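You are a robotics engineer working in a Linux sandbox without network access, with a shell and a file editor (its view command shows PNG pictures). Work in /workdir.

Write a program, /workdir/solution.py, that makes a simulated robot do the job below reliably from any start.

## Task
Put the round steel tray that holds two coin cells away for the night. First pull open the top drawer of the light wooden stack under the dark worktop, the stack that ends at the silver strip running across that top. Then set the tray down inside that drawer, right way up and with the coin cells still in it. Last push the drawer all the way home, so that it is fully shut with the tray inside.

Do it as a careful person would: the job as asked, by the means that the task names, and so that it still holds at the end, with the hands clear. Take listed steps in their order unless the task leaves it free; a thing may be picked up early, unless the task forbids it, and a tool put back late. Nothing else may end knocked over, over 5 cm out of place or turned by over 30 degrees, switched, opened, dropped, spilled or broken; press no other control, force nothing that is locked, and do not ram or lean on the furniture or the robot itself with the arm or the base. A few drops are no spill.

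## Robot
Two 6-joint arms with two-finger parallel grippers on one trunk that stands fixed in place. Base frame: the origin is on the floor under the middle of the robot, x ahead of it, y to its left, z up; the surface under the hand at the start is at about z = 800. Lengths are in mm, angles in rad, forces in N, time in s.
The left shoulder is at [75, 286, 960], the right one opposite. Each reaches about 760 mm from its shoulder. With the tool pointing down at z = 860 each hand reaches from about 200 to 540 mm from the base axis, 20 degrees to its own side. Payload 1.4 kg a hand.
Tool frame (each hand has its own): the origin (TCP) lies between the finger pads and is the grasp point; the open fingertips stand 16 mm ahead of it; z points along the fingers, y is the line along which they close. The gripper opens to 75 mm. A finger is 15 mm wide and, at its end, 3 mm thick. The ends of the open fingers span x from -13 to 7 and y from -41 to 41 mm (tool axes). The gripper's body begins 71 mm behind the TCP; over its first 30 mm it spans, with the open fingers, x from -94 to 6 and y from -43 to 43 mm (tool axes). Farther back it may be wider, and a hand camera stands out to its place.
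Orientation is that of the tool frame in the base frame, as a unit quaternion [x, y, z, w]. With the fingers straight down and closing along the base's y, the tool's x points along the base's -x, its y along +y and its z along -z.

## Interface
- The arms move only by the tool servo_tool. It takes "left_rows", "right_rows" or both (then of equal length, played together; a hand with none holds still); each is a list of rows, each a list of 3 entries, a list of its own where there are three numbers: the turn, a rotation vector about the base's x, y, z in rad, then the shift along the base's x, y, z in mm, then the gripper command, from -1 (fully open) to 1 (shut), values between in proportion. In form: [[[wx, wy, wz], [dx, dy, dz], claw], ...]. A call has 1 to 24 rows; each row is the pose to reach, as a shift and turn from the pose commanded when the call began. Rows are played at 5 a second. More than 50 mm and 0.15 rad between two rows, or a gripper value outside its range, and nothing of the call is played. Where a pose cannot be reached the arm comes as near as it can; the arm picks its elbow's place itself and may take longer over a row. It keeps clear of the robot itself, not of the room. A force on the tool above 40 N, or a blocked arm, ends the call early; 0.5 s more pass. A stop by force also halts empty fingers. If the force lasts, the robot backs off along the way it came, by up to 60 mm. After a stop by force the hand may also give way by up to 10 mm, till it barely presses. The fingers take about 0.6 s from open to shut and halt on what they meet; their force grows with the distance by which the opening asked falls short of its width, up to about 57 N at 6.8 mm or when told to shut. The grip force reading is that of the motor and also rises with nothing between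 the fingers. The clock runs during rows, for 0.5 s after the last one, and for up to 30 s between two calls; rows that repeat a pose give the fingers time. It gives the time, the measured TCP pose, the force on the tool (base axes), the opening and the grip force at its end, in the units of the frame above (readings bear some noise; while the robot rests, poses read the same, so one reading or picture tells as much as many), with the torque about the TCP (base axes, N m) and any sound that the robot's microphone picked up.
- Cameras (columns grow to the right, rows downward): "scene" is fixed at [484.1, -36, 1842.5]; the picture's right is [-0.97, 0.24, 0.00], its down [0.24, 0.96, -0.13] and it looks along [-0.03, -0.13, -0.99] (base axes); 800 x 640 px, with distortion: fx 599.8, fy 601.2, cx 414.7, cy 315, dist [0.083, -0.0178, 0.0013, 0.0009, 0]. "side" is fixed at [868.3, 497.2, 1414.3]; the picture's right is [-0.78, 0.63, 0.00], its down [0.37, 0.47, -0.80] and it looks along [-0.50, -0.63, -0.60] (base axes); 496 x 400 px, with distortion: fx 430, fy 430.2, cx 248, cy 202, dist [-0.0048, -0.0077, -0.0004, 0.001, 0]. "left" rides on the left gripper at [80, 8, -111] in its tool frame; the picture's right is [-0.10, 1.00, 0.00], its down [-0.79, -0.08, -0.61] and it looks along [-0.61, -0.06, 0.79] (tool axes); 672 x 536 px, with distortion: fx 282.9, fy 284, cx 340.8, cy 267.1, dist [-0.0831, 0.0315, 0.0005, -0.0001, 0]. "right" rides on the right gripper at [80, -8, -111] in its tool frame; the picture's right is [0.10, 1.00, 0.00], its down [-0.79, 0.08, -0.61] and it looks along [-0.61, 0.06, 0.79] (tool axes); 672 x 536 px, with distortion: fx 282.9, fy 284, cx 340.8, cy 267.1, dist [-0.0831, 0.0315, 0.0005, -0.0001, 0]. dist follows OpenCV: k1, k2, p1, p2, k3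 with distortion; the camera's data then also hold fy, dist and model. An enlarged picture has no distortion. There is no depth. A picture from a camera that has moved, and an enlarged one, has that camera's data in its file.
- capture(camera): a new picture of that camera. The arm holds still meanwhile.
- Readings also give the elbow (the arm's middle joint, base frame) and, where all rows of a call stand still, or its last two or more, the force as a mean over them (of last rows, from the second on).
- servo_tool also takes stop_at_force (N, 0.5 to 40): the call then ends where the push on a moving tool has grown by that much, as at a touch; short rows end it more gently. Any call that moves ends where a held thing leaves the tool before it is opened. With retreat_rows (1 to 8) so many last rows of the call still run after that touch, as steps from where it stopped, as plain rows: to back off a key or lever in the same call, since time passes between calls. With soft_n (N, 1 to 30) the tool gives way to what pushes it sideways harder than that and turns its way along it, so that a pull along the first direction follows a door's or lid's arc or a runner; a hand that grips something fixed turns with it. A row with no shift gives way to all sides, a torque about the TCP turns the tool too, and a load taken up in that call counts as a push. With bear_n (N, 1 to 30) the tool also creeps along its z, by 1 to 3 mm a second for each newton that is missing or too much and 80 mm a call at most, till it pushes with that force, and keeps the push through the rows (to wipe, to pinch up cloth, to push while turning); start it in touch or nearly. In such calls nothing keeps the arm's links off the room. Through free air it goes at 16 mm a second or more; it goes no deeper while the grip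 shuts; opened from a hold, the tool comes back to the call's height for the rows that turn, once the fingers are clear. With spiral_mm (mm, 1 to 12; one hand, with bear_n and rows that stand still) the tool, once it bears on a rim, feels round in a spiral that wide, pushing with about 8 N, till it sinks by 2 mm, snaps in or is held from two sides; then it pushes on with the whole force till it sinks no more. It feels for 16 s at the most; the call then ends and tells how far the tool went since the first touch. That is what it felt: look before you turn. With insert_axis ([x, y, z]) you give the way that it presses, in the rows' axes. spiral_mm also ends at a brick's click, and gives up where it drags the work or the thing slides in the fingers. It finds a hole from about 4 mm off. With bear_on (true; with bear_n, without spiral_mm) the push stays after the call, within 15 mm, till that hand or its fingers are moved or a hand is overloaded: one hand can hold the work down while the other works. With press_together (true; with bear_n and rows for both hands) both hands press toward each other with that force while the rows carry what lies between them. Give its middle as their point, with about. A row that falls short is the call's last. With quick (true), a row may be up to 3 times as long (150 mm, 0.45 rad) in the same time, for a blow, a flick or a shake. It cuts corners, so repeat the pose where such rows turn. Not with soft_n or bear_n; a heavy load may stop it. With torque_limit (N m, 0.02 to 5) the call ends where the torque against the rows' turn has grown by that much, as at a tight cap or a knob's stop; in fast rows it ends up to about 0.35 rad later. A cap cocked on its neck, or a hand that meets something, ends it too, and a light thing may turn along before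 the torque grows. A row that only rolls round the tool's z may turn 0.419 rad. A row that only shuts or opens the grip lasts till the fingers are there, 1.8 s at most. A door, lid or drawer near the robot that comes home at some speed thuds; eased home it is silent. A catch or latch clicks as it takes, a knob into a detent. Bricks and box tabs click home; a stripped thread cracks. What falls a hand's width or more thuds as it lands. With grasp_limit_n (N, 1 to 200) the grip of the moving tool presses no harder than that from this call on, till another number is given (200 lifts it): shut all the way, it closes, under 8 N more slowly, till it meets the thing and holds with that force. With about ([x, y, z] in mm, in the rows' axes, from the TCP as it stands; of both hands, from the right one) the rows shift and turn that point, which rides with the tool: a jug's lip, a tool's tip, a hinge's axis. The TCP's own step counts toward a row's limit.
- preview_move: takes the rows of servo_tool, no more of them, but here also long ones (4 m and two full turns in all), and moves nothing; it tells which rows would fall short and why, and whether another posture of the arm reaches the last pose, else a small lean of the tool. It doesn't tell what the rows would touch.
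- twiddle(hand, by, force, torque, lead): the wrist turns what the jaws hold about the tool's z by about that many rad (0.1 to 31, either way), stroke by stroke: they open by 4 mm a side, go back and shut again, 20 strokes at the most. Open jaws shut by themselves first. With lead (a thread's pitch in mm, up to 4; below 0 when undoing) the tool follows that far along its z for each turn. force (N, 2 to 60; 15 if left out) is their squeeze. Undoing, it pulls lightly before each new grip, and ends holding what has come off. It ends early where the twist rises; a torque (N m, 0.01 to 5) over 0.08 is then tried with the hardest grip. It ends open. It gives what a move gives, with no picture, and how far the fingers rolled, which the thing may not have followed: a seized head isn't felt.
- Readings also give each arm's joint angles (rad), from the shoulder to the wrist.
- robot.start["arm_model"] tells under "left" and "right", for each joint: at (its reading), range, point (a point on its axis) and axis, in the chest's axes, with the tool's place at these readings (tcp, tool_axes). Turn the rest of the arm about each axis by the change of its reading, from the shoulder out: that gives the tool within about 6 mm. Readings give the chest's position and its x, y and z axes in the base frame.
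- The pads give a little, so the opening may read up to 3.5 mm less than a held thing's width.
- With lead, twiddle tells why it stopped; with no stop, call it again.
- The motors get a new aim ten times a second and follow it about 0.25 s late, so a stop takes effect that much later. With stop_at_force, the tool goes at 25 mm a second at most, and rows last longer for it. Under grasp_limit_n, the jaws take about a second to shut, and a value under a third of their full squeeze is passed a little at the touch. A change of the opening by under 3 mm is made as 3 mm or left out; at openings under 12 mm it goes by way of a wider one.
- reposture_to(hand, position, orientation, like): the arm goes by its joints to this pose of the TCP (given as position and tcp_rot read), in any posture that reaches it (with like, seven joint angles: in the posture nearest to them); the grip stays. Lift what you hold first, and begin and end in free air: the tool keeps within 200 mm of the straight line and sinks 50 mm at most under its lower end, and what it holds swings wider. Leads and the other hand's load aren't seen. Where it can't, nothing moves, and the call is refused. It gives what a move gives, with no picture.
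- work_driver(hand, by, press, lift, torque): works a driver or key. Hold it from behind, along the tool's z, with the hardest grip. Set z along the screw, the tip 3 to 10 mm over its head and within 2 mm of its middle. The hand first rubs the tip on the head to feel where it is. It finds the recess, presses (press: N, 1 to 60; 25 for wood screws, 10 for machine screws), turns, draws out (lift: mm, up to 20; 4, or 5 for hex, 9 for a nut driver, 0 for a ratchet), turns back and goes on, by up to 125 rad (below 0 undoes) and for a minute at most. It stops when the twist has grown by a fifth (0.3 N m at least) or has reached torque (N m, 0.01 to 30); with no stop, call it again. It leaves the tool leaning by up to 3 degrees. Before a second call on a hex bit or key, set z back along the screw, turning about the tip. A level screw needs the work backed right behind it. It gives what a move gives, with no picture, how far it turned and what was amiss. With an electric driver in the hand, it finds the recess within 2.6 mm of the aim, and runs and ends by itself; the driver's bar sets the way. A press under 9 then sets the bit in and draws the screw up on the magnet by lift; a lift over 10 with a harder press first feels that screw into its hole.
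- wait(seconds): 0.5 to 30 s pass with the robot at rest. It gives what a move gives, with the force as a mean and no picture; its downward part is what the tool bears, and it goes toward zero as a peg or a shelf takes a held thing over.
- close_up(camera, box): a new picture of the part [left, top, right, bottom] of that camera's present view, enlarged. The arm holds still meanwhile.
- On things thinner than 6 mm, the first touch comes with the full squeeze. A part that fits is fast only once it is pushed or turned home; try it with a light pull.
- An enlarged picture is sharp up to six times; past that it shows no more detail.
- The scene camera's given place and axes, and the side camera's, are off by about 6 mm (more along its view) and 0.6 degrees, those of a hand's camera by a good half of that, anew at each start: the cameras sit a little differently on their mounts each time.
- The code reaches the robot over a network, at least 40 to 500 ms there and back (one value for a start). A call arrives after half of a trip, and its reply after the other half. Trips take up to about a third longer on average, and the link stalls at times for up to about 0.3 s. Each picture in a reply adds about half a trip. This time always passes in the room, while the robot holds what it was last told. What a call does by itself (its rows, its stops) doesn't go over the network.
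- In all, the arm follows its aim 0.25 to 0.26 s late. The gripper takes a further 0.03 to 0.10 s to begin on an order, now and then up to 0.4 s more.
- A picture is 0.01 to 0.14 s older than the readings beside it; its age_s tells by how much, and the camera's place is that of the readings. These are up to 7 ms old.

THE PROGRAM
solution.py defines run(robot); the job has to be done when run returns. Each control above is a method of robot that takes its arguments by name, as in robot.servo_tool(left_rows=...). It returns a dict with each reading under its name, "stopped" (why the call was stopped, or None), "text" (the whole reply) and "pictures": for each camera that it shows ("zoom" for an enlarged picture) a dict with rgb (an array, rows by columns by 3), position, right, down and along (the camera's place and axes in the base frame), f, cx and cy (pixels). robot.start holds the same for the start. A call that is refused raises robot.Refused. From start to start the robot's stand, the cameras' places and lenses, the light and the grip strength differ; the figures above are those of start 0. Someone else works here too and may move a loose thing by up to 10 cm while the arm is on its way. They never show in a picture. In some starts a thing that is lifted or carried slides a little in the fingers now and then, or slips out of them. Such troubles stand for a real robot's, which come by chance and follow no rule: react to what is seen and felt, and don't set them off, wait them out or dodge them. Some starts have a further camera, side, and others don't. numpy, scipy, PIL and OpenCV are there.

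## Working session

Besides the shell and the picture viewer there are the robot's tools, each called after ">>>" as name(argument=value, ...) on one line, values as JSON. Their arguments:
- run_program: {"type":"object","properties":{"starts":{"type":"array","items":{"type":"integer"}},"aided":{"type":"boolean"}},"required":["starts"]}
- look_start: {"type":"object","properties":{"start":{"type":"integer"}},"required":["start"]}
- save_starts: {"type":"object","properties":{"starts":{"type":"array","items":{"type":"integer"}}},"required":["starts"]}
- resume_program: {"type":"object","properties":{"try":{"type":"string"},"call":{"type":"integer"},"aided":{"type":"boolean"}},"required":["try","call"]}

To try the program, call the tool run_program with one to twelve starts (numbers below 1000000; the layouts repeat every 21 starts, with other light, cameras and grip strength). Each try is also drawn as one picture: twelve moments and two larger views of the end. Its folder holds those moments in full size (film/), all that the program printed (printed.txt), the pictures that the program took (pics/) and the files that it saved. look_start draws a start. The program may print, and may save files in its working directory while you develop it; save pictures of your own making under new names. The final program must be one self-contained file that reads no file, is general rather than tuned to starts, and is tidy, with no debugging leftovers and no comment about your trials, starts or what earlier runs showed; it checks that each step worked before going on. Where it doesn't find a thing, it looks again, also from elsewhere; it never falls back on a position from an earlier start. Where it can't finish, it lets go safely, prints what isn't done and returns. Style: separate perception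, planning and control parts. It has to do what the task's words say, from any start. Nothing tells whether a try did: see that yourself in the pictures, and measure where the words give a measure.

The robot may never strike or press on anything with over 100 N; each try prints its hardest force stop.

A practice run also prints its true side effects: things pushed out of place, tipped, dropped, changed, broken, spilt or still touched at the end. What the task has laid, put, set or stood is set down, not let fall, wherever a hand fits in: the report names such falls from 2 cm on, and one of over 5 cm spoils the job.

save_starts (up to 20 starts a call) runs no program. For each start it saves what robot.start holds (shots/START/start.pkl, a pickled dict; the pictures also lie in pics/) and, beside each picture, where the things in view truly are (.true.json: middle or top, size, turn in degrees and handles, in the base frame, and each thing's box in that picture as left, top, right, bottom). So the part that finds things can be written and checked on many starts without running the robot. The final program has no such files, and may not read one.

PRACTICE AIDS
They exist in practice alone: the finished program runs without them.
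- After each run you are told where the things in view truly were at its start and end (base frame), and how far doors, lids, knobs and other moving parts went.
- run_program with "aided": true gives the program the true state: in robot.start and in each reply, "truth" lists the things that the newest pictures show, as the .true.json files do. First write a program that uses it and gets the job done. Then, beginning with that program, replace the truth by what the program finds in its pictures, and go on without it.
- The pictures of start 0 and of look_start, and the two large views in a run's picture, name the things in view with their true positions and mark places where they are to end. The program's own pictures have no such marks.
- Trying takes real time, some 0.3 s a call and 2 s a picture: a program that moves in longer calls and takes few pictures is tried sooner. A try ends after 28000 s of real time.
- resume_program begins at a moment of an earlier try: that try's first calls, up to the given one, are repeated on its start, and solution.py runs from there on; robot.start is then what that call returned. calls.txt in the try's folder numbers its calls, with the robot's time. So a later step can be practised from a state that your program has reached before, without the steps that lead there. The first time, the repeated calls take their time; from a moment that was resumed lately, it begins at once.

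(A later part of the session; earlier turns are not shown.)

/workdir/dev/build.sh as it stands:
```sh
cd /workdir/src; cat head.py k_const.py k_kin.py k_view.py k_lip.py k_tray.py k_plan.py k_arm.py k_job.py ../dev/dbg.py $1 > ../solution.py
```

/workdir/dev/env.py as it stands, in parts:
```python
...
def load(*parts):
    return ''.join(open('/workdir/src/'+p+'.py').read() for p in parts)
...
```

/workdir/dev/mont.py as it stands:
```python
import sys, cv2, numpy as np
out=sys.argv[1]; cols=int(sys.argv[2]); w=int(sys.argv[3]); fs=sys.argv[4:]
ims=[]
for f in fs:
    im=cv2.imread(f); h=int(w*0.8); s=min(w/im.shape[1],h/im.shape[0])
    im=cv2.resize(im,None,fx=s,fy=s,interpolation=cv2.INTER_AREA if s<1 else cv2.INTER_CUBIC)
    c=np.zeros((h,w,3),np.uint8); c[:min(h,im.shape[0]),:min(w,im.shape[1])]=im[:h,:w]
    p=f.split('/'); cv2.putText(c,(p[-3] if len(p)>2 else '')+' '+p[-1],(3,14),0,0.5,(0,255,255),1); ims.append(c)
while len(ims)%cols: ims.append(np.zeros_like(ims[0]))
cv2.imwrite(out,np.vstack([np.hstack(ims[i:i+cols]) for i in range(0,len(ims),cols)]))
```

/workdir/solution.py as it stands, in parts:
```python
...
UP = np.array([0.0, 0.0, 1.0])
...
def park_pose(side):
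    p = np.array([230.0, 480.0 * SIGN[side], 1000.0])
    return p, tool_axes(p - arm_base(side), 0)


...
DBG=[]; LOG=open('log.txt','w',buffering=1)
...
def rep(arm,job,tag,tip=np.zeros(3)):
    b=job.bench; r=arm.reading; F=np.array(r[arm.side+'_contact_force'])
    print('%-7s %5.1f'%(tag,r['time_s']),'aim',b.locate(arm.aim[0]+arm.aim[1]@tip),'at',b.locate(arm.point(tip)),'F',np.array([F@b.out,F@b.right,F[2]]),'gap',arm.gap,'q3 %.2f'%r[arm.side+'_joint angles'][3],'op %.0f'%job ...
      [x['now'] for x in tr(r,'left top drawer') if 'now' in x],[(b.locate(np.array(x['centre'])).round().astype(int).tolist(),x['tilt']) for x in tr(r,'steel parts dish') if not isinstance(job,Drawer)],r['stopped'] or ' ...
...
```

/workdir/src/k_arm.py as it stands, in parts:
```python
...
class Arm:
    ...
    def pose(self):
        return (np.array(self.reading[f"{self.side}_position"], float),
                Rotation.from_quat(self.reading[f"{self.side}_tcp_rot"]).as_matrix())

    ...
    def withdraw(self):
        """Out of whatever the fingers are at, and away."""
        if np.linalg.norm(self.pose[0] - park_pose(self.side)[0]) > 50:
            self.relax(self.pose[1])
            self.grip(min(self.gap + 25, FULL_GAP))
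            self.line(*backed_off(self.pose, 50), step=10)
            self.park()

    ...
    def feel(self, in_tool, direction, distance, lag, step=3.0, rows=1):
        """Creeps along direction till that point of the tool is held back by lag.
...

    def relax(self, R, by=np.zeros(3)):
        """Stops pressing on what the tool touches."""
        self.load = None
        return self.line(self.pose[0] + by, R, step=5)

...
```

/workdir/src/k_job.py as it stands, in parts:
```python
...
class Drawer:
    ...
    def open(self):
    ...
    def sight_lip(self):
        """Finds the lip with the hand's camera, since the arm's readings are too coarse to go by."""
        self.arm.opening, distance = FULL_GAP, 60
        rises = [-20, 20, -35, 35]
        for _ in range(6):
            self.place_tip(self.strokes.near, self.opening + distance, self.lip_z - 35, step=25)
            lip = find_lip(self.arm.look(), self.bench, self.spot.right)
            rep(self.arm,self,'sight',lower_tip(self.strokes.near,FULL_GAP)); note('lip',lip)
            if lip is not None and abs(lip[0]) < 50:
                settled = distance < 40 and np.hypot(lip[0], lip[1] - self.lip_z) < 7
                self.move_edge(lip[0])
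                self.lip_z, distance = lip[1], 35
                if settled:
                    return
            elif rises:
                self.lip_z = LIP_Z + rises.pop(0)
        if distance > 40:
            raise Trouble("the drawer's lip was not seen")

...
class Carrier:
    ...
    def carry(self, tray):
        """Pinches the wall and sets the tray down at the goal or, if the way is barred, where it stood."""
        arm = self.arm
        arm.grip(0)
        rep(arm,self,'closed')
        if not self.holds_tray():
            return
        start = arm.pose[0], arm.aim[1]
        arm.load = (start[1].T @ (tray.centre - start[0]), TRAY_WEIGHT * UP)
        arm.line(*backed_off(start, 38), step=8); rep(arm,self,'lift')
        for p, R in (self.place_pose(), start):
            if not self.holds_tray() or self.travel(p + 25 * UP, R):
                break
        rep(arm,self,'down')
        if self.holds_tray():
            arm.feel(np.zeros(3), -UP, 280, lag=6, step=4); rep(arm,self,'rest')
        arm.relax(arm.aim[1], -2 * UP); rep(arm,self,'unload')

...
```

>>> run_program(starts=[27,31,23], aided=true)

```text
start 27: the program ran to its end; ended at 243 s after 167 calls; force stops 0; side effects: none; picture: runs/033_start27/film.png
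truly, at the start (base frame, mm): left top drawer middle [687.0, -260.0, 635.0], slid to 0.0 (shut 0.0, open 360.0); steel parts dish middle [707.0, -212.0, 815.0], turned -135.0 degrees; cooling fan middle [370.0, -826.0, 814.0], turned to -0.0 degrees (shut 0.0, open 360.0)
truly, at the end (base frame, mm): left top drawer middle [687.0, -260.0, 635.0], slid to -0.0 (shut 0.0, open 360.0); steel parts dish middle [673.0, -280.0, 605.0], turned -90.0 degrees; cooling fan middle [370.0, -826.0, 814.0], turned to -0.0 degrees (shut 0.0, open 360.0); usb board middle [516.0, -762.0, 803.0], turned 84.0 degrees
truly, parts that move: left top drawer slides from 0 (shut) to 360 (open) mm: 0 at the start, 0 to 343.1 on the way, -0 at the end; cooling fan turns from 0 (shut) to 360 (open) degrees: -0 at the start, -0 to -0 on the way, -0 at the end; far left top drawer slides from 0 (shut) to 360 (open) mm: 0 at the start, 0 to 0 on the way, 0 at the end; left second drawer slides from 0 (shut) to 360 (open) mm: 0 at the start, 0 to 0 on the way, 0 at the end
    ! left 226.3  | ['heard: thud']

start 31: the program ran to its end; ended at 243 s after 164 calls; force stops 0; side effects: none; picture: runs/033_start31/film.png
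truly, at the start (base frame, mm): left top drawer middle [720.0, 156.0, 635.0], slid to 0.0 (shut 0.0, open 360.0); steel parts dish middle [672.0, 177.0, 815.0], turned -45.0 degrees; 480 GB drive middle [498.0, 654.0, 805.0], turned -41.0 degrees; 8 GB memory module middle [417.0, 728.0, 803.0], turned -51.0 degrees; far left top drawer middle [390.0, 486.0, 635.0], slid to 0.0 (shut 0.0, open 360.0); antistatic pad middle [523.0, 679.0, 801.0], turned -45.0 degrees; used 120 GB drive middle [587.0, 580.0, 805.0], turned 41.0 degrees; laptop battery pack middle [557.0, 741.0, 811.0], turned -43.0 degrees
truly, at the end (base frame, mm): left top drawer middle [720.0, 156.0, 635.0], slid to -0.0 (shut 0.0, open 360.0); steel parts dish middle [728.0, 138.0, 605.0], turned -77.0 degrees; 8 GB memory module middle [417.0, 728.0, 803.0], turned -51.0 degrees; 480 GB drive middle [498.0, 654.0, 805.0], turned -41.0 degrees; far left top drawer middle [390.0, 486.0, 635.0], slid to 0.0 (shut 0.0, open 360.0); antistatic pad middle [523.0, 679.0, 801.0], turned -45.0 degrees; used 120 GB drive middle [587.0, 580.0, 805.0], turned 41.0 degrees
truly, parts that move: left top drawer slides from 0 (shut) to 360 (open) mm: 0 at the start, 0 to 347.6 on the way, -0 at the end; far left top drawer slides from 0 (shut) to 360 (open) mm: 0 at the start, 0 to 0 on the way, 0 at the end; left second drawer slides from 0 (shut) to 360 (open) mm: 0 at the start, 0 to 0 on the way, 0 at the end
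    ! right 110.0  | ["right hand out of reach, approached as far as the arm can: row 1 (row 1: the arm can't take that pose from this posture; short by 0.0 mm and 0.105 rad)"]

start 23: the program ran to its end; ended at 49 s after 28 calls; force stops 0; side effects: none; picture: runs/033_start23/film.png
truly, at the start (base frame, mm): left top drawer middle [651.0, -225.0, 635.0], slid to 0.0 (shut 0.0, open 360.0); steel parts dish middle [672.0, -177.0, 815.0], turned -135.0 degrees; cooling fan middle [335.0, -791.0, 814.0], turned to -0.0 degrees (shut 0.0, open 360.0); usb board middle [480.0, -727.0, 803.0], turned 84.0 degrees; clock battery middle [433.0, -806.0, 819.0], turned -130.0 degrees; clock battery lead middle [425.0, -835.0, 818.0]
truly, at the end (base frame, mm): left top drawer middle [651.0, -225.0, 635.0], slid to 0.0 (shut 0.0, open 360.0); steel parts dish middle [672.0, -177.0, 815.0], turned -135.0 degrees; cooling fan middle [335.0, -791.0, 814.0], turned to -0.0 degrees (shut 0.0, open 360.0); usb board middle [480.0, -727.0, 803.0], turned 84.0 degrees; clock battery middle [433.0, -806.0, 819.0], turned -130.0 degrees; opened laptop middle [288.0, -897.0, 814.0], turned -130.0 degrees
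truly, parts that move: left top drawer slides from 0 (shut) to 360 (open) mm: 0 at the start, 0 to 0 on the way, 0 at the end; cooling fan turns from 0 (shut) to 360 (open) degrees: -0 at the start, -0 to -0 on the way, -0 at the end; far left top drawer slides from 0 (shut) to 360 (open) mm: 0 at the start, 0 to 0 on the way, 0 at the end
Gave up, as the drawer's lip was not seen. Not done: the drawer is not opened; the tray is not in the drawer; the drawer is not shut on the tray.
```

```bash
cd /workdir; for s in 27 31 23; do echo == $s; grep -E "^    # (bench|lip|candidate|room|Spot)" runs/033_start$s/log.txt | cut -c1-160; done; grep -m1 -E "Spot" runs/032_start29/log.txt; ls runs/033_start23/pics/*.png; cd runs/033_start23/pics; python3 /workdir/dev/mont.py /tmp/m.png 4 400 $(ls *_left.png *_right.png | grep -v ^000 | sort)
```

```text
== 27
    # bench [ 553.8 -131.8    0. ] [-74.9  66.2   0. ]
    # Spot(side='left', right=-150, way=-1) 0.14 90
    # lip ((-30.33631805778656), (747.1785566440901))
    # lip ((6.686997805544732), (747.7132598657512))
    # candidate [-330. -450.  830.] 0.0
    # candidate [-330. -450.  830.] 0.0
    # candidate [-108.  -68.  830.] 0.23512253
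    # candidate [-186.  -26.  830.] 0.3673489
    # room 91.51318 15.0
== 31
    # bench [567.2  30.4   0. ] [-69.5 -71.9   0. ]
    # Spot(side='right', right=150, way=1) 0.152 130
    # lip ((-37.56728248360612), (731.9477410517334))
    # lip ((1.1271730792218055), (736.2368034997003))
    # candidate [-330. -450.  830.] 0.0
    # candidate [-330. -450.  830.] 0.0
    # candidate [-150.  -52.  830.] 0.59006053
    # room 87.93799 27.0
== 23
    # bench [516.  -55.7   0. ] [-68.1  73.2   0. ]
    # Spot(side='left', right=-150, way=-1) 0.149 50
    # lip ((-56.90088848930612), (734.7304762905262))
    # lip ((-57.28692509142971), (735.372656194411))
    # lip ((-54.11216919681737), (733.4274350895898))
    # lip ((-58.55083626393446), (736.460739430939))
    # lip ((-52.82011930816076), (733.7336464609193))
    # lip ((-54.73480817462948), (732.9890582443049))
    # Spot(side='left', right=-150, way=-1) 0.14500000000000002 50
runs/033_start23/pics/000_left.png
runs/033_start23/pics/000_right.png
runs/033_start23/pics/000_scene.png
runs/033_start23/pics/000_side.png
runs/033_start23/pics/004_scene.png
runs/033_start23/pics/005_side.png
runs/033_start23/pics/007_left.png
runs/033_start23/pics/015_left.png
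runs/033_start23/pics/017_left.png
runs/033_start23/pics/021_left.png
runs/033_start23/pics/023_left.png
runs/033_start23/pics/026_left.png
runs/033_start23/pics/028_left.png
```

View /tmp/m.png

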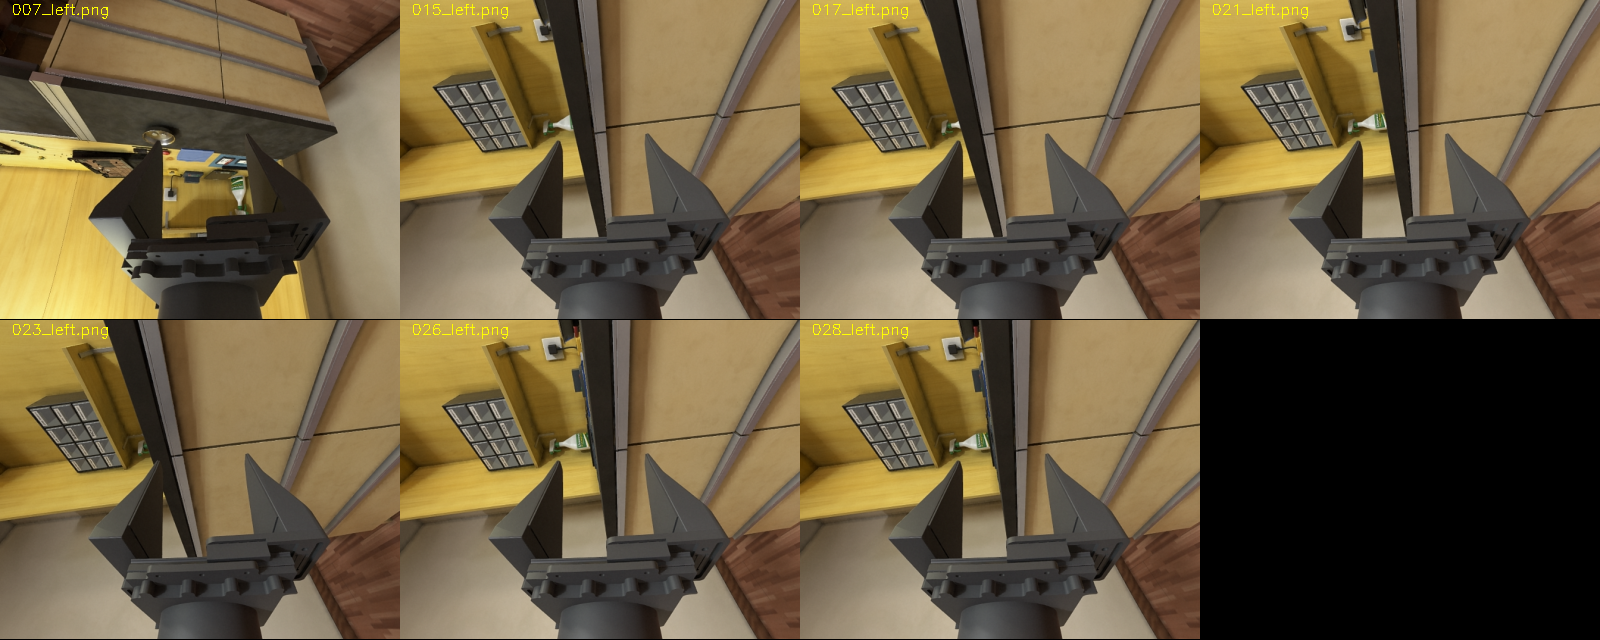

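```bash
cd /workdir; cp -r src dev/src_033; python3 - <<'E'
p='src/k_job.py'; s=open(p).read()
s=s.replace("if lip is not None and abs(lip[0]) < 50:","if lip is not None and -90 < lip[0] < 50:")
s=s.replace("""            arm.feel(np.zeros(3), -UP, 280, lag=6, step=4); rep(arm,self,'rest')
""","""            arm.set_down(); rep(arm,self,'rest')
""")
open(p,'w').write(s)
p='src/k_arm.py'; s=open(p).read()
s=s.replace('''        """Out of whatever the fingers are at, and away."""
        if np.linalg.norm(self.pose[0] - park_pose(self.side)[0]) > 50:
''','''        """Sets down what the hand carries, lets go, and moves away."""
        if self.load is not None and self.load[1] @ UP > 0:
            self.set_down()
        if np.linalg.norm(self.pose[0] - park_pose(self.side)[0]) > 50:
''')
s=s.replace('''    def relax(self, R, by''','''    def set_down(self):
        """Lowers the hand till what it carries rests on something."""
        self.feel(np.zeros(3), -UP, 280, lag=6, step=4)

    def relax(self, R, by''')
open(p,'w').write(s)
p='src/head.py'; s=open(p).read()
s='''"""Puts the steel tray with its coin cells into the top drawer under the dark worktop, and shuts the drawer.

kinematics  the arms' geometry, and what their soft joints do to a command
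perception  the worktop, its silver strip, the drawer's lip, the tray, the cells, and room in the drawer
planning    which arm does what, and in which poses
control     the moves of one arm, and the steps of the job, each of which checks its outcome
"""
'''+s+"\n"
open(p,'w').write(s)
E
cat > dev/final.py <<'E'
"""Builds solution.py from src without the debug calls."""
import re,ast
parts='head k_const k_kin k_view k_lip k_tray k_plan k_arm k_job'.split()
text=''.join(open(f'/workdir/src/{p}.py').read() for p in parts)
out=[]
for l in text.split('\n'):
    if re.match(r'\s*(rep|note|trace|DBG\.append)\(',l): continue
    out.append(re.sub(r'; (rep|note|trace)\(.*$','',l))
text='\n'.join(out).rstrip()+'\n'
ast.parse(text)
assert not re.search(r'\b(rep|note|trace|DBG|truth)\b',text)
open('/workdir/solution.py','w').write(text)
print(len(text.split('\n')),'lines; longest',max(map(len,text.split('\n'))))
E
python3 dev/final.py; python3 -m pyflakes solution.py; python3 -m pycodestyle --max-line-length=120 solution.py | head; sed -n 1,36p solution.py; python3 - <<'E'
import ast,collections
t=ast.parse(open('/workdir/solution.py').read())
names=collections.Counter(n.id for n in ast.walk(t) if isinstance(n,ast.Name) and isinstance(n.ctx,ast.Load))
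attrs=collections.Counter(n.attr for n in ast.walk(t) if isinstance(n,ast.Attribute) and isinstance(n.ctx,ast.Load))
for n in ast.walk(t):
    if isinstance(n,(ast.FunctionDef,ast.ClassDef)) and not names[n.name] and not attrs[n.name] and n.name!='__init__': print('unused',n.name)
    if isinstance(n,ast.Name) and isinstance(n.ctx,ast.Store) and not names[n.id]: print('unused name',n.id,n.lineno)
    if isinstance(n,ast.FunctionDef):
        st={m.id for m in ast.walk(n) if isinstance(m,ast.Name) and isinstance(m.ctx,ast.Store)}|{a.arg for a in n.args.args}
        ld={m.id for m in ast.walk(n) if isinstance(m,ast.Name) and isinstance(m.ctx,ast.Load)}
        if st-ld-{'_'}: print(n.name,st-ld-{'_'})
E
```

```text
1093 lines; longest 120
"""Puts the steel tray with its coin cells into the top drawer under the dark worktop, and shuts the drawer.

kinematics  the arms' geometry, and what their soft joints do to a command
perception  the worktop, its silver strip, the drawer's lip, the tray, the cells, and room in the drawer
planning    which arm does what, and in which poses
control     the moves of one arm, and the steps of the job, each of which checks its outcome
"""
import re
from collections import namedtuple
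from itertools import product

import cv2
import numpy as np
from scipy.ndimage import uniform_filter1d
from scipy.optimize import least_squares
from scipy.spatial.transform import Rotation

# The bench and the tray (mm); left and right as for someone who faces the bench.
WORKTOP_Z, WORKTOP_UNDERSIDE_Z, WORKTOP_DEPTH = 800.0, 769.0, 300.0
STRIP_FROM_MIDDLE = 190.0  # from the drawer's middle to the left side of the strip
LIP_Z, LIP_HEIGHT, LIP_OVERHANG = 749.0, 18.0, 14.4  # the pull along the top of the drawer's front
LIP_SPAN = WORKTOP_Z - LIP_Z
INNER_HALF_WIDTH, FRONT_THICKNESS, FLOOR_Z = 183.0, 45.0, 590.0
WIDE_OPEN = 340.0
TRAY_RADIUS, TRAY_FOOT_RADIUS, TRAY_HEIGHT = 54.5, 43.0, 30.0
TRAY_FLARE = 22.0  # of its wall, in degrees
TRAY_WEIGHT = 3.3  # N
CELL_RADIUS, CELL_DEPTH = 10.0, 13.0  # the cells lie this far under the rim


# ---------------------------------------------------------------- kinematics

UP = np.array([0.0, 0.0, 1.0])
SIGN = {"left": 1, "right": -1}
JOINT_RANGE = np.array([[-2.58, 3.02], [-1.536, 2.059], [0.035, 3.054],
                        [-1.536, 1.536], [0.035, 3.107], [-2.059, 2.059]])
unused run
unused name _ 270
unused name _ 450
unused name _ 450
unused name _ 697
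unused name _ 728
unused name _ 814
unused name _ 913
unused name _ 939
unused name _ 130
unused name _ 130
python3.13: No module named pyflakes
python3.13: No module named pycodestyle
```

>>> run_program(starts=[40,41,42,43,44,45,46,47,48,49,50,51])

```text
start 40: the program ran to its end; ended at 196 s after 150 calls; force stops 0; side effects: none; picture: runs/034_start40/film.png
truly, at the start (base frame, mm): left top drawer middle [651.0, -225.0, 635.0], slid to 0.0 (shut 0.0, open 360.0); steel parts dish middle [672.0, -177.0, 815.0], turned -135.0 degrees; cooling fan middle [335.0, -791.0, 814.0], turned to -0.0 degrees (shut 0.0, open 360.0); usb board middle [480.0, -727.0, 803.0], turned 84.0 degrees; clock battery middle [434.0, -806.0, 819.0], turned -130.0 degrees; clock battery lead middle [425.0, -835.0, 818.0]; opened laptop middle [288.0, -897.0, 814.0], turned -130.0 degrees
truly, at the end (base frame, mm): left top drawer middle [651.0, -225.0, 635.0], slid to -0.0 (shut 0.0, open 360.0); steel parts dish middle [648.0, -259.0, 605.0], turned -104.0 degrees; cooling fan middle [335.0, -791.0, 814.0], turned to -0.0 degrees (shut 0.0, open 360.0); usb board middle [480.0, -727.0, 803.0], turned 84.0 degrees; clock battery middle [434.0, -806.0, 819.0], turned -130.0 degrees; opened laptop middle [288.0, -897.0, 814.0], turned -130.0 degrees
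truly, parts that move: left top drawer slides from 0 (shut) to 360 (open) mm: 0 at the start, 0 to 340 on the way, -0 at the end; cooling fan turns from 0 (shut) to 360 (open) degrees: -0 at the start, -0 to -0 on the way, -0 at the end; far left top drawer slides from 0 (shut) to 360 (open) mm: 0 at the start, 0 to 0 on the way, 0 at the end; left second drawer slides from 0 (shut) to 360 (open) mm: 0 at the start, 0 to 0 on the way, 0 at the end; old laptop lid turns from 0 (shut) to 130 (open) degrees: -0 at the start, -0 to -0 on the way, -0 at the end

start 41: the program ran to its end; ended at 215 s after 152 calls; force stops 0; side effects: none; picture: runs/034_start41/film.png
truly, at the start (base frame, mm): left top drawer middle [651.0, -225.0, 635.0], slid to 0.0 (shut 0.0, open 360.0); steel parts dish middle [672.0, -177.0, 815.0], turned -135.0 degrees; coin cell middle [661.0, -187.0, 816.0], turned -135.0 degrees; coin cell middle [682.0, -166.0, 816.0], turned -135.0 degrees
truly, at the end (base frame, mm): left top drawer middle [651.0, -225.0, 635.0], slid to -0.0 (shut 0.0, open 360.0); steel parts dish middle [649.0, -241.0, 605.0], turned -102.0 degrees; cooling fan middle [335.0, -791.0, 814.0], turned to -0.0 degrees (shut 0.0, open 360.0); usb board middle [480.0, -727.0, 803.0], turned 84.0 degrees; clock battery middle [433.0, -806.0, 819.0], turned -130.0 degrees
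truly, parts that move: left top drawer slides from 0 (shut) to 360 (open) mm: 0 at the start, 0 to 339.8 on the way, -0 at the end; cooling fan turns from 0 (shut) to 360 (open) degrees: -0 at the start, -0 to -0 on the way, -0 at the end; far left top drawer slides from 0 (shut) to 360 (open) mm: 0 at the start, 0 to 0 on the way, 0 at the end; left second drawer slides from 0 (shut) to 360 (open) mm: 0 at the start, 0 to 0 on the way, 0 at the end

start 42: the program ran to its end; ended at 191 s after 150 calls; force stops 0; side effects: none; picture: runs/034_start42/film.png
truly, at the start (base frame, mm): left top drawer middle [687.0, -260.0, 635.0], slid to 0.0 (shut 0.0, open 360.0); steel parts dish middle [707.0, -212.0, 815.0], turned -135.0 degrees; cooling fan middle [370.0, -826.0, 814.0], turned to -0.0 degrees (shut 0.0, open 360.0); usb board middle [515.0, -762.0, 803.0], turned 84.0 degrees
truly, at the end (base frame, mm): left top drawer middle [687.0, -260.0, 635.0], slid to -0.0 (shut 0.0, open 360.0); steel parts dish middle [679.0, -291.0, 605.0], turned -93.0 degrees; cooling fan middle [370.0, -826.0, 814.0], turned to -0.0 degrees (shut 0.0, open 360.0)
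truly, parts that move: left top drawer slides from 0 (shut) to 360 (open) mm: 0 at the start, 0 to 342.8 on the way, -0 at the end; cooling fan turns from 0 (shut) to 360 (open) degrees: -0 at the start, -0 to -0 on the way, -0 at the end; left second drawer slides from 0 (shut) to 360 (open) mm: 0 at the start, 0 to 0 on the way, 0 at the end; far left top drawer slides from 0 (shut) to 360 (open) mm: 0 at the start, 0 to 0 on the way, 0 at the end; old laptop lid turns from 0 (shut) to 130 (open) degrees: -0 at the start, -0 to -0 on the way, -0 at the end

start 43: the program ran to its end; ended at 224 s after 163 calls; force stops 0; side effects: none; picture: runs/034_start43/film.png
truly, at the start (base frame, mm): left top drawer middle [720.0, 156.0, 635.0], slid to 0.0 (shut 0.0, open 360.0); steel parts dish middle [672.0, 177.0, 815.0], turned -45.0 degrees; 480 GB drive middle [499.0, 654.0, 805.0], turned -41.0 degrees; 8 GB memory module middle [417.0, 728.0, 803.0], turned -51.0 degrees; far left top drawer middle [391.0, 485.0, 635.0], slid to 0.0 (shut 0.0, open 360.0); antistatic pad middle [523.0, 679.0, 801.0], turned -45.0 degrees; used 120 GB drive middle [587.0, 580.0, 805.0], turned 41.0 degrees; laptop battery pack middle [557.0, 741.0, 811.0], turned -43.0 degrees
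truly, at the end (base frame, mm): left top drawer middle [720.0, 156.0, 635.0], slid to -0.0 (shut 0.0, open 360.0); steel parts dish middle [747.0, 144.0, 605.0], turned -79.0 degrees; 8 GB memory module middle [417.0, 728.0, 803.0], turned -51.0 degrees; 480 GB drive middle [499.0, 654.0, 805.0], turned -41.0 degrees; far left top drawer middle [391.0, 485.0, 635.0], slid to 0.0 (shut 0.0, open 360.0); antistatic pad middle [523.0, 679.0, 801.0], turned -45.0 degrees; used 120 GB drive middle [587.0, 580.0, 805.0], turned 41.0 degrees
truly, parts that move: left top drawer slides from 0 (shut) to 360 (open) mm: 0 at the start, 0 to 337.9 on the way, -0 at the end; far left top drawer slides from 0 (shut) to 360 (open) mm: 0 at the start, 0 to 0 on the way, 0 at the end; left second drawer slides from 0 (shut) to 360 (open) mm: 0 at the start, 0 to 0 on the way, 0 at the end

start 44: the program ran to its end; ended at 196 s after 157 calls; force stops 0; side effects: none; picture: runs/034_start44/film.png
truly, at the start (base frame, mm): left top drawer middle [651.0, -225.0, 635.0], slid to 0.0 (shut 0.0, open 360.0); steel parts dish middle [672.0, -177.0, 815.0], turned -135.0 degrees; cooling fan middle [335.0, -791.0, 814.0], turned to -0.0 degrees (shut 0.0, open 360.0); usb board middle [480.0, -727.0, 803.0], turned 84.0 degrees; clock battery middle [434.0, -806.0, 819.0], turned -130.0 degrees; clock battery lead middle [425.0, -835.0, 818.0]; opened laptop middle [288.0, -897.0, 814.0], turned -130.0 degrees
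truly, at the end (base frame, mm): left top drawer middle [651.0, -225.0, 635.0], slid to -0.0 (shut 0.0, open 360.0); steel parts dish middle [660.0, -221.0, 605.0], turned -95.0 degrees; cooling fan middle [335.0, -791.0, 814.0], turned to -0.0 degrees (shut 0.0, open 360.0); usb board middle [480.0, -727.0, 803.0], turned 84.0 degrees; clock battery middle [434.0, -806.0, 819.0], turned -130.0 degrees; opened laptop middle [288.0, -897.0, 814.0], turned -130.0 degrees
truly, parts that move: left top drawer slides from 0 (shut) to 360 (open) mm: 0 at the start, 0 to 343.9 on the way, -0 at the end; cooling fan turns from 0 (shut) to 360 (open) degrees: -0 at the start, -0 to -0 on the way, -0 at the end; far left top drawer slides from 0 (shut) to 360 (open) mm: 0 at the start, 0 to 0 on the way, 0 at the end; left second drawer slides from 0 (shut) to 360 (open) mm: 0 at the start, 0 to 0 on the way, 0 at the end

start 45: the program ran to its end; ended at 203 s after 149 calls; force stops 0; side effects: none; picture: runs/034_start45/film.png
truly, at the start (base frame, mm): left top drawer middle [687.0, -260.0, 635.0], slid to 0.0 (shut 0.0, open 360.0); steel parts dish middle [707.0, -212.0, 815.0], turned -135.0 degrees; coin cell middle [697.0, -223.0, 816.0], turned -135.0 degrees; coin cell middle [718.0, -202.0, 816.0], turned -135.0 degrees
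truly, at the end (base frame, mm): left top drawer middle [687.0, -260.0, 635.0], slid to -0.0 (shut 0.0, open 360.0); steel parts dish middle [683.0, -276.0, 605.0], turned -104.0 degrees; cooling fan middle [370.0, -826.0, 814.0], turned to -0.0 degrees (shut 0.0, open 360.0); usb board middle [515.0, -762.0, 803.0], turned 84.0 degrees
truly, parts that move: left top drawer slides from 0 (shut) to 360 (open) mm: 0 at the start, 0 to 343.3 on the way, -0 at the end; cooling fan turns from 0 (shut) to 360 (open) degrees: -0 at the start, -0 to -0 on the way, -0 at the end; far left top drawer slides from 0 (shut) to 360 (open) mm: 0 at the start, 0 to 0 on the way, 0 at the end; left second drawer slides from 0 (shut) to 360 (open) mm: 0 at the start, 0 to 0 on the way, 0 at the end; old laptop lid turns from 0 (shut) to 130 (open) degrees: -0 at the start, -0 to -0 on the way, -0 at the end

start 46: the program ran to its end; ended at 238 s after 151 calls; force stops 0; side effects: none; picture: runs/034_start46/film.png
truly, at the start (base frame, mm): left top drawer middle [720.0, 156.0, 635.0], slid to 0.0 (shut 0.0, open 360.0); steel parts dish middle [672.0, 177.0, 815.0], turned -45.0 degrees; 480 GB drive middle [499.0, 654.0, 805.0], turned -41.0 degrees; 8 GB memory module middle [417.0, 728.0, 803.0], turned -51.0 degrees; far left top drawer middle [391.0, 485.0, 635.0], slid to 0.0 (shut 0.0, open 360.0); antistatic pad middle [523.0, 679.0, 801.0], turned -45.0 degrees; used 120 GB drive middle [587.0, 580.0, 805.0], turned 41.0 degrees; laptop battery pack middle [557.0, 741.0, 811.0], turned -43.0 degrees
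truly, at the end (base frame, mm): left top drawer middle [720.0, 156.0, 635.0], slid to -0.0 (shut 0.0, open 360.0); steel parts dish middle [733.0, 170.0, 605.0], turned -74.0 degrees; 8 GB memory module middle [417.0, 728.0, 803.0], turned -51.0 degrees; 480 GB drive middle [499.0, 654.0, 805.0], turned -41.0 degrees; far left top drawer middle [391.0, 485.0, 635.0], slid to 0.0 (shut 0.0, open 360.0); antistatic pad middle [523.0, 679.0, 801.0], turned -45.0 degrees; used 120 GB drive middle [587.0, 580.0, 805.0], turned 41.0 degrees
truly, parts that move: left top drawer slides from 0 (shut) to 360 (open) mm: 0 at the start, 0 to 341.2 on the way, -0 at the end; far left top drawer slides from 0 (shut) to 360 (open) mm: 0 at the start, 0 to 0 on the way, 0 at the end; left second drawer slides from 0 (shut) to 360 (open) mm: 0 at the start, 0 to 0 on the way, 0 at the end

start 47: the program ran to its end; ended at 257 s after 152 calls; force stops 0; side effects: none; picture: runs/034_start47/film.png
truly, at the start (base frame, mm): left top drawer middle [651.0, -225.0, 635.0], slid to 0.0 (shut 0.0, open 360.0); steel parts dish middle [672.0, -177.0, 815.0], turned -135.0 degrees; cooling fan middle [335.0, -791.0, 814.0], turned to -0.0 degrees (shut 0.0, open 360.0); usb board middle [480.0, -727.0, 803.0], turned 84.0 degrees; clock battery middle [434.0, -806.0, 819.0], turned -130.0 degrees; clock battery lead middle [425.0, -835.0, 818.0]; opened laptop middle [288.0, -897.0, 814.0], turned -130.0 degrees
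truly, at the end (base frame, mm): left top drawer middle [651.0, -225.0, 635.0], slid to -0.0 (shut 0.0, open 360.0); steel parts dish middle [666.0, -225.0, 605.0], turned -100.0 degrees; cooling fan middle [335.0, -791.0, 814.0], turned to -0.0 degrees (shut 0.0, open 360.0); usb board middle [480.0, -727.0, 803.0], turned 84.0 degrees; clock battery middle [434.0, -806.0, 819.0], turned -130.0 degrees
truly, parts that move: left top drawer slides from 0 (shut) to 360 (open) mm: 0 at the start, 0 to 344.7 on the way, -0 at the end; cooling fan turns from 0 (shut) to 360 (open) degrees: -0 at the start, -0 to -0 on the way, -0 at the end; far left top drawer slides from 0 (shut) to 360 (open) mm: 0 at the start, 0 to 0 on the way, 0 at the end; left second drawer slides from 0 (shut) to 360 (open) mm: 0 at the start, 0 to 0 on the way, 0 at the end

start 48: the program ran to its end; ended at 183 s after 143 calls; force stops 0; side effects: none; picture: runs/034_start48/film.png
truly, at the start (base frame, mm): left top drawer middle [687.0, -260.0, 635.0], slid to 0.0 (shut 0.0, open 360.0); steel parts dish middle [707.0, -212.0, 815.0], turned -135.0 degrees; cooling fan middle [370.0, -826.0, 814.0], turned to -0.0 degrees (shut 0.0, open 360.0); usb board middle [515.0, -762.0, 803.0], turned 84.0 degrees
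truly, at the end (base frame, mm): left top drawer middle [687.0, -260.0, 635.0], slid to -0.0 (shut 0.0, open 360.0); steel parts dish middle [693.0, -274.0, 605.0], turned -106.0 degrees; cooling fan middle [370.0, -826.0, 814.0], turned to -0.0 degrees (shut 0.0, open 360.0)
truly, parts that move: left top drawer slides from 0 (shut) to 360 (open) mm: 0 at the start, 0 to 345.3 on the way, -0 at the end; cooling fan turns from 0 (shut) to 360 (open) degrees: -0 at the start, -0 to -0 on the way, -0 at the end; far left top drawer slides from 0 (shut) to 360 (open) mm: 0 at the start, 0 to 0 on the way, 0 at the end; left second drawer slides from 0 (shut) to 360 (open) mm: 0 at the start, 0 to 0 on the way, 0 at the end

start 49: the program ran to its end; ended at 234 s after 175 calls; force stops 0; side effects: none; picture: runs/034_start49/film.png
truly, at the start (base frame, mm): left top drawer middle [720.0, 156.0, 635.0], slid to 0.0 (shut 0.0, open 360.0); steel parts dish middle [672.0, 177.0, 815.0], turned -45.0 degrees; 480 GB drive middle [498.0, 654.0, 805.0], turned -41.0 degrees; 8 GB memory module middle [417.0, 728.0, 803.0], turned -51.0 degrees; far left top drawer middle [390.0, 486.0, 635.0], slid to 0.0 (shut 0.0, open 360.0); antistatic pad middle [523.0, 679.0, 801.0], turned -45.0 degrees; used 120 GB drive middle [587.0, 580.0, 805.0], turned 41.0 degrees; laptop battery pack middle [557.0, 741.0, 811.0], turned -43.0 degrees
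truly, at the end (base frame, mm): left top drawer middle [720.0, 156.0, 635.0], slid to -0.0 (shut 0.0, open 360.0); steel parts dish middle [748.0, 151.0, 605.0], turned -41.0 degrees; used 240 GB drive middle [593.0, 199.0, 593.0], turned -42.0 degrees; coin cell middle [757.0, 166.0, 606.0], turned -47.0 degrees; coin cell middle [776.0, 149.0, 606.0], turned -32.0 degrees; nylon spudger middle [804.0, 267.0, 802.0], turned -44.0 degrees
truly, parts that move: left top drawer slides from 0 (shut) to 360 (open) mm: 0 at the start, 0 to 335 on the way, -0 at the end; far left top drawer slides from 0 (shut) to 360 (open) mm: 0 at the start, 0 to 0 on the way, 0 at the end; left second drawer slides from 0 (shut) to 360 (open) mm: 0 at the start, 0 to 0 on the way, 0 at the end

start 50: the program ran to its end; ended at 216 s after 155 calls; force stops 0; side effects: none; picture: runs/034_start50/film.png
truly, at the start (base frame, mm): left top drawer middle [651.0, -225.0, 635.0], slid to 0.0 (shut 0.0, open 360.0); steel parts dish middle [672.0, -177.0, 815.0], turned -135.0 degrees; cooling fan middle [335.0, -791.0, 814.0], turned to -0.0 degrees (shut 0.0, open 360.0); usb board middle [480.0, -727.0, 803.0], turned 84.0 degrees; clock battery middle [434.0, -806.0, 819.0], turned -130.0 degrees; clock battery lead middle [425.0, -835.0, 818.0]; opened laptop middle [288.0, -897.0, 814.0], turned -130.0 degrees
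truly, at the end (base frame, mm): left top drawer middle [651.0, -225.0, 635.0], slid to -0.0 (shut 0.0, open 360.0); steel parts dish middle [635.0, -244.0, 605.0], turned -104.0 degrees; cooling fan middle [335.0, -791.0, 814.0], turned to -0.0 degrees (shut 0.0, open 360.0); usb board middle [480.0, -727.0, 803.0], turned 84.0 degrees; clock battery middle [434.0, -806.0, 819.0], turned -130.0 degrees; opened laptop middle [288.0, -897.0, 814.0], turned -130.0 degrees
truly, parts that move: left top drawer slides from 0 (shut) to 360 (open) mm: 0 at the start, 0 to 343.2 on the way, -0 at the end; cooling fan turns from 0 (shut) to 360 (open) degrees: -0 at the start, -0 to -0 on the way, -0 at the end; far left top drawer slides from 0 (shut) to 360 (open) mm: 0 at the start, 0 to 0 on the way, 0 at the end; left second drawer slides from 0 (shut) to 360 (open) mm: 0 at the start, 0 to 0 on the way, 0 at the end

start 51: the program ran to its end; ended at 212 s after 160 calls; force stops 0; side effects: none; picture: runs/034_start51/film.png
truly, at the start (base frame, mm): left top drawer middle [687.0, -260.0, 635.0], slid to 0.0 (shut 0.0, open 360.0); steel parts dish middle [707.0, -212.0, 815.0], turned -135.0 degrees; coin cell middle [697.0, -223.0, 816.0], turned -135.0 degrees; coin cell middle [718.0, -201.0, 816.0], turned -135.0 degrees
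truly, at the end (base frame, mm): left top drawer middle [687.0, -260.0, 635.0], slid to -0.0 (shut 0.0, open 360.0); steel parts dish middle [679.0, -293.0, 605.0], turned -96.0 degrees; cooling fan middle [370.0, -826.0, 814.0], turned to -0.0 degrees (shut 0.0, open 360.0); usb board middle [516.0, -762.0, 803.0], turned 84.0 degrees
truly, parts that move: left top drawer slides from 0 (shut) to 360 (open) mm: 0 at the start, 0 to 342.5 on the way, -0 at the end; cooling fan turns from 0 (shut) to 360 (open) degrees: -0 at the start, -0 to -0 on the way, -0 at the end; far left top drawer slides from 0 (shut) to 360 (open) mm: 0 at the start, 0 to 0 on the way, 0 at the end; left second drawer slides from 0 (shut) to 360 (open) mm: 0 at the start, 0 to 0 on the way, 0 at the end
```

```bash
cd /workdir; cp solution.py dev/sol_034.py; F=""; G=""; for d in runs/034_start*; do F="$F $(ls $d/pics/*_left.png $d/pics/*_right.png | sort | tail -1)"; G="$G $(ls $d/film/*.png | tail -1)"; echo $d $(cat $d/printed.txt | wc -c) scene=$(ls $d/pics/*_scene.png | wc -l) hand=$(ls $d/pics/*_left.png $d/pics/*_right.png | wc -l); done; python3 dev/mont.py /tmp/m.png 4 420 $F; python3 dev/mont.py /tmp/m2.png 4 400 $G; head -5 runs/034_start49/calls.txt
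```

```text
runs/034_start40 0 scene=4 hand=8
runs/034_start41 0 scene=4 hand=8
runs/034_start42 0 scene=4 hand=8
runs/034_start43 0 scene=4 hand=8
runs/034_start44 0 scene=4 hand=8
runs/034_start45 0 scene=4 hand=8
runs/034_start46 0 scene=4 hand=8
runs/034_start47 0 scene=4 hand=8
runs/034_start48 0 scene=4 hand=8
runs/034_start49 0 scene=5 hand=12
runs/034_start50 0 scene=4 hand=8
runs/034_start51 0 scene=4 hand=8
1 2.0 s servo_tool
2 4.7 s servo_tool
3 4.9 s capture
4 9.3 s servo_tool
5 11.2 s servo_tool
```

View /tmp/m.png

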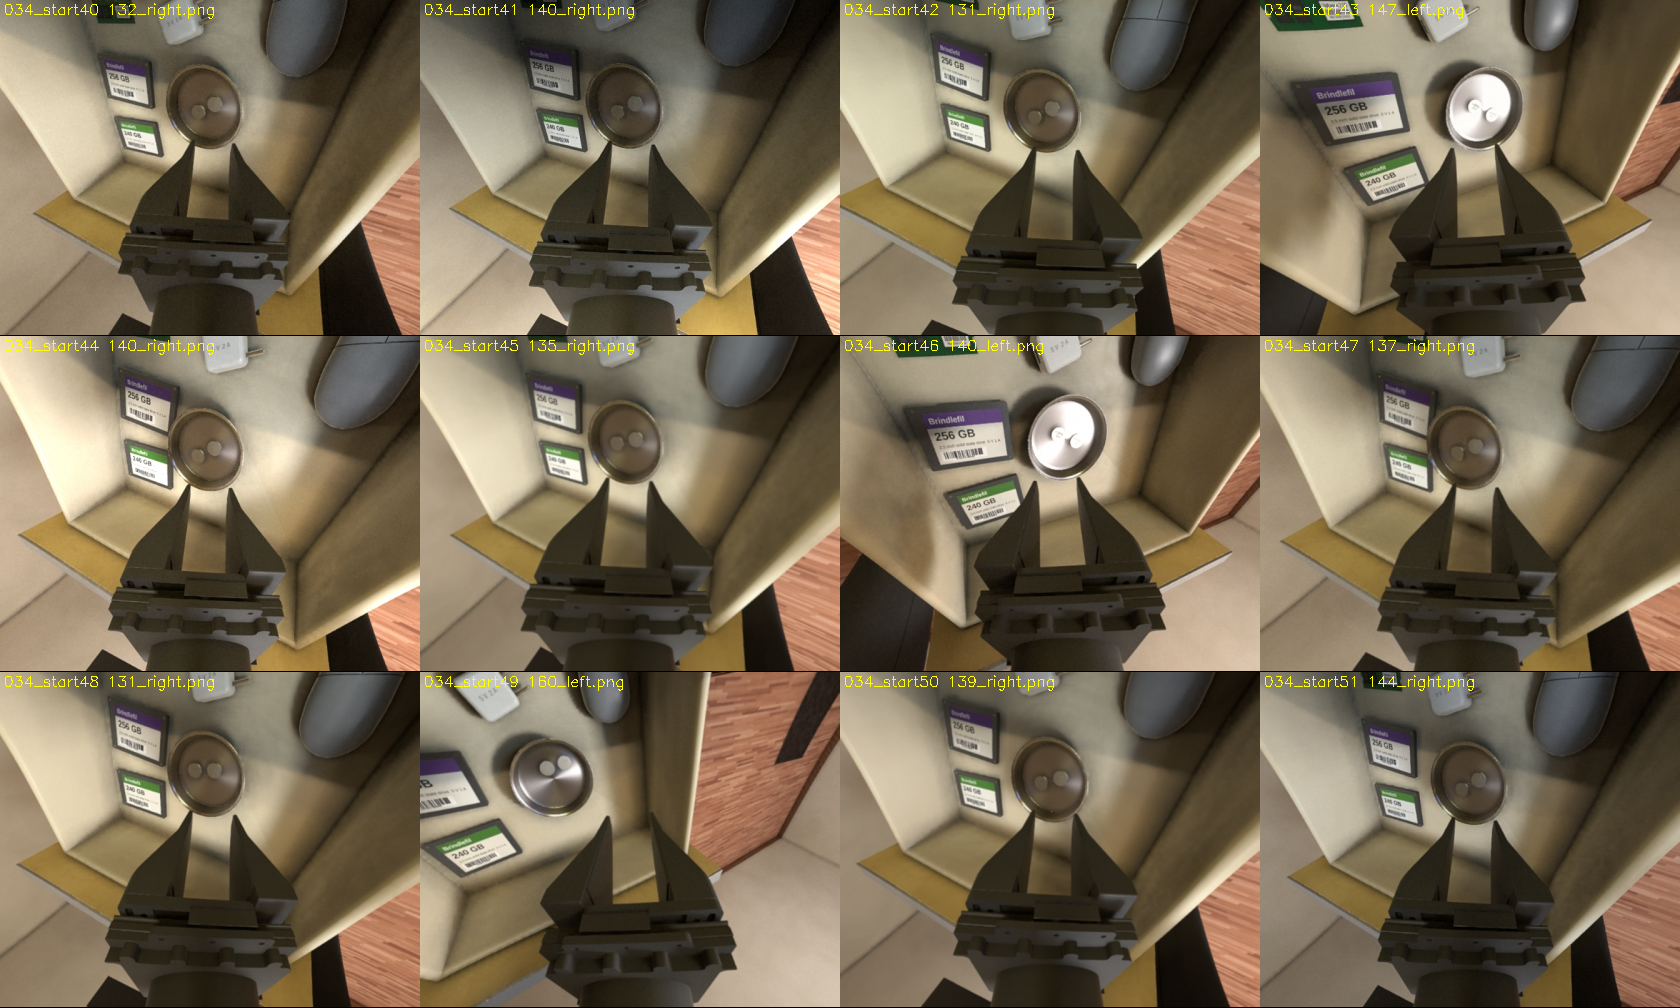

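View /tmp/m2.png

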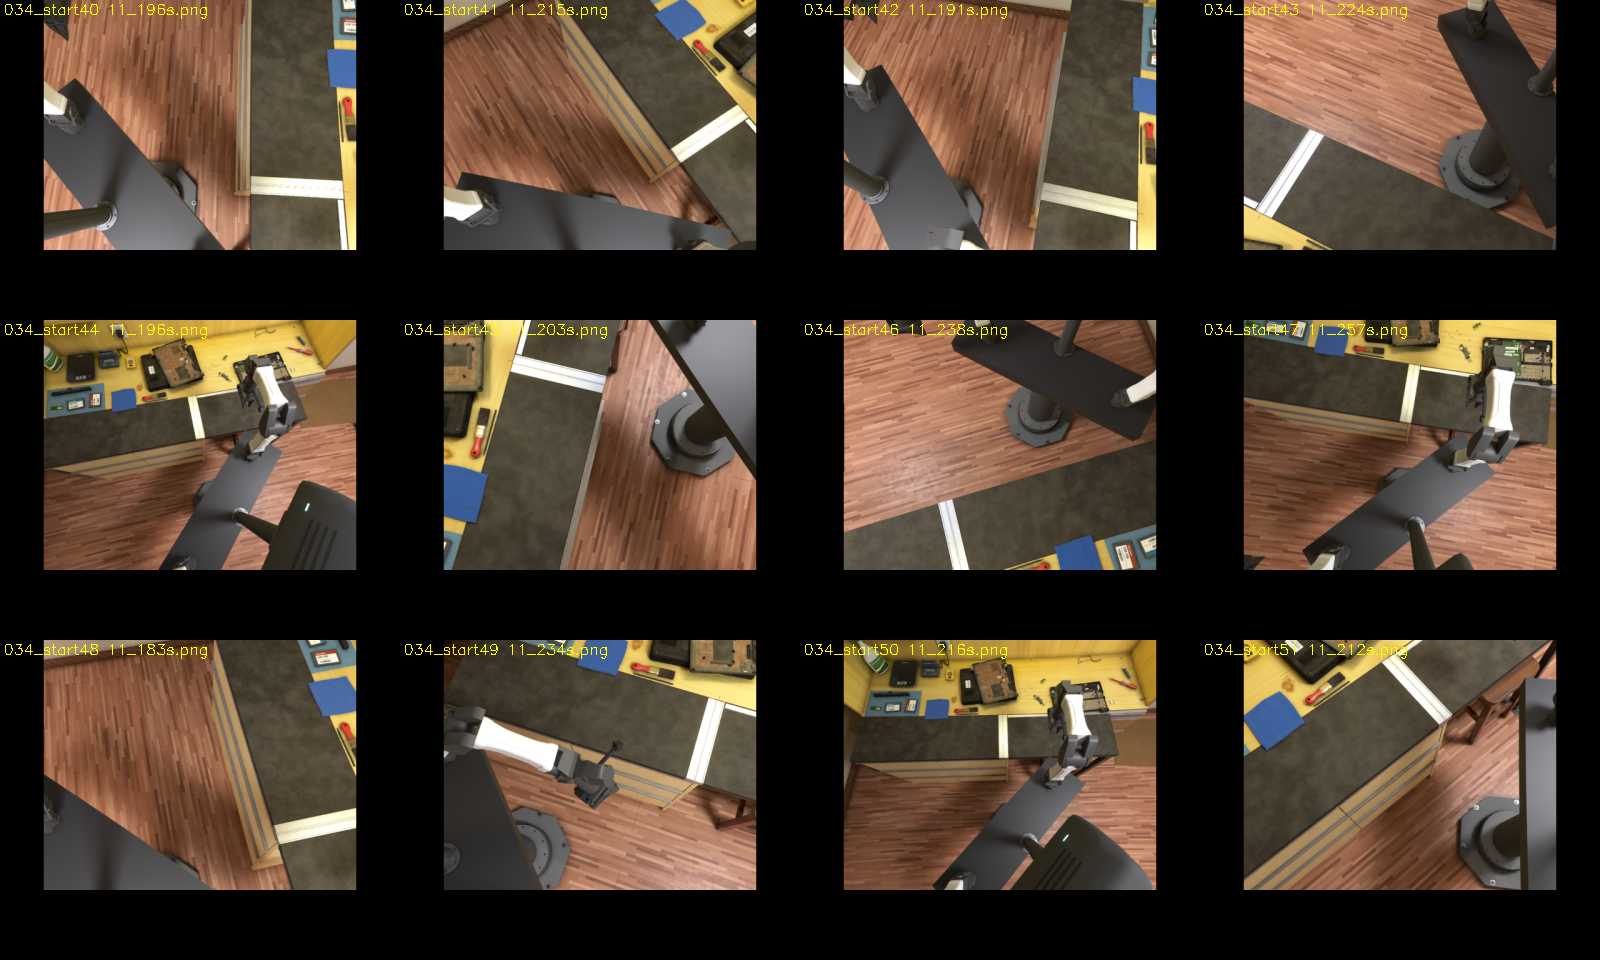

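```bash
cd /workdir; sed -n '158,166p' runs/034_start49/calls.txt; sh dev/build.sh; python3 -c "import ast;ast.parse(open('/workdir/solution.py').read())"
```

```text
158 210.2 s servo_tool
159 211.2 s servo_tool
160 212.3 s servo_tool
161 213.3 s servo_tool
162 214.4 s servo_tool
163 215.4 s servo_tool
164 216.7 s servo_tool
165 217.7 s servo_tool
166 218.8 s servo_tool
```

>>> run_program(starts=[49], aided=true)

```text
start 49: the program ran to its end; ended at 207 s after 153 calls; force stops 0; side effects: none; picture: runs/035_start49/film.png
truly, at the start (base frame, mm): left top drawer middle [720.0, 156.0, 635.0], slid to 0.0 (shut 0.0, open 360.0); steel parts dish middle [672.0, 177.0, 815.0], turned -45.0 degrees; 480 GB drive middle [498.0, 654.0, 805.0], turned -41.0 degrees; 8 GB memory module middle [417.0, 728.0, 803.0], turned -51.0 degrees; far left top drawer middle [390.0, 486.0, 635.0], slid to 0.0 (shut 0.0, open 360.0); antistatic pad middle [523.0, 679.0, 801.0], turned -45.0 degrees; used 120 GB drive middle [587.0, 580.0, 805.0], turned 41.0 degrees; laptop battery pack middle [557.0, 741.0, 811.0], turned -43.0 degrees
truly, at the end (base frame, mm): left top drawer middle [720.0, 156.0, 635.0], slid to -0.0 (shut 0.0, open 360.0); steel parts dish middle [743.0, 150.0, 605.0], turned -69.0 degrees; 8 GB memory module middle [417.0, 728.0, 803.0], turned -51.0 degrees; 480 GB drive middle [498.0, 654.0, 805.0], turned -41.0 degrees; far left top drawer middle [390.0, 486.0, 635.0], slid to 0.0 (shut 0.0, open 360.0); antistatic pad middle [523.0, 679.0, 801.0], turned -45.0 degrees; used 120 GB drive middle [587.0, 580.0, 805.0], turned 41.0 degrees; laptop battery pack middle [557.0, 741.0, 811.0], turned -43.0 degrees
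truly, parts that move: left top drawer slides from 0 (shut) to 360 (open) mm: 0 at the start, 0 to 335.1 on the way, -0 at the end; far left top drawer slides from 0 (shut) to 360 (open) mm: 0 at the start, 0 to 0 on the way, 0 at the end; left second drawer slides from 0 (shut) to 360 (open) mm: 0 at the start, 0 to 0 on the way, 0 at the end
```

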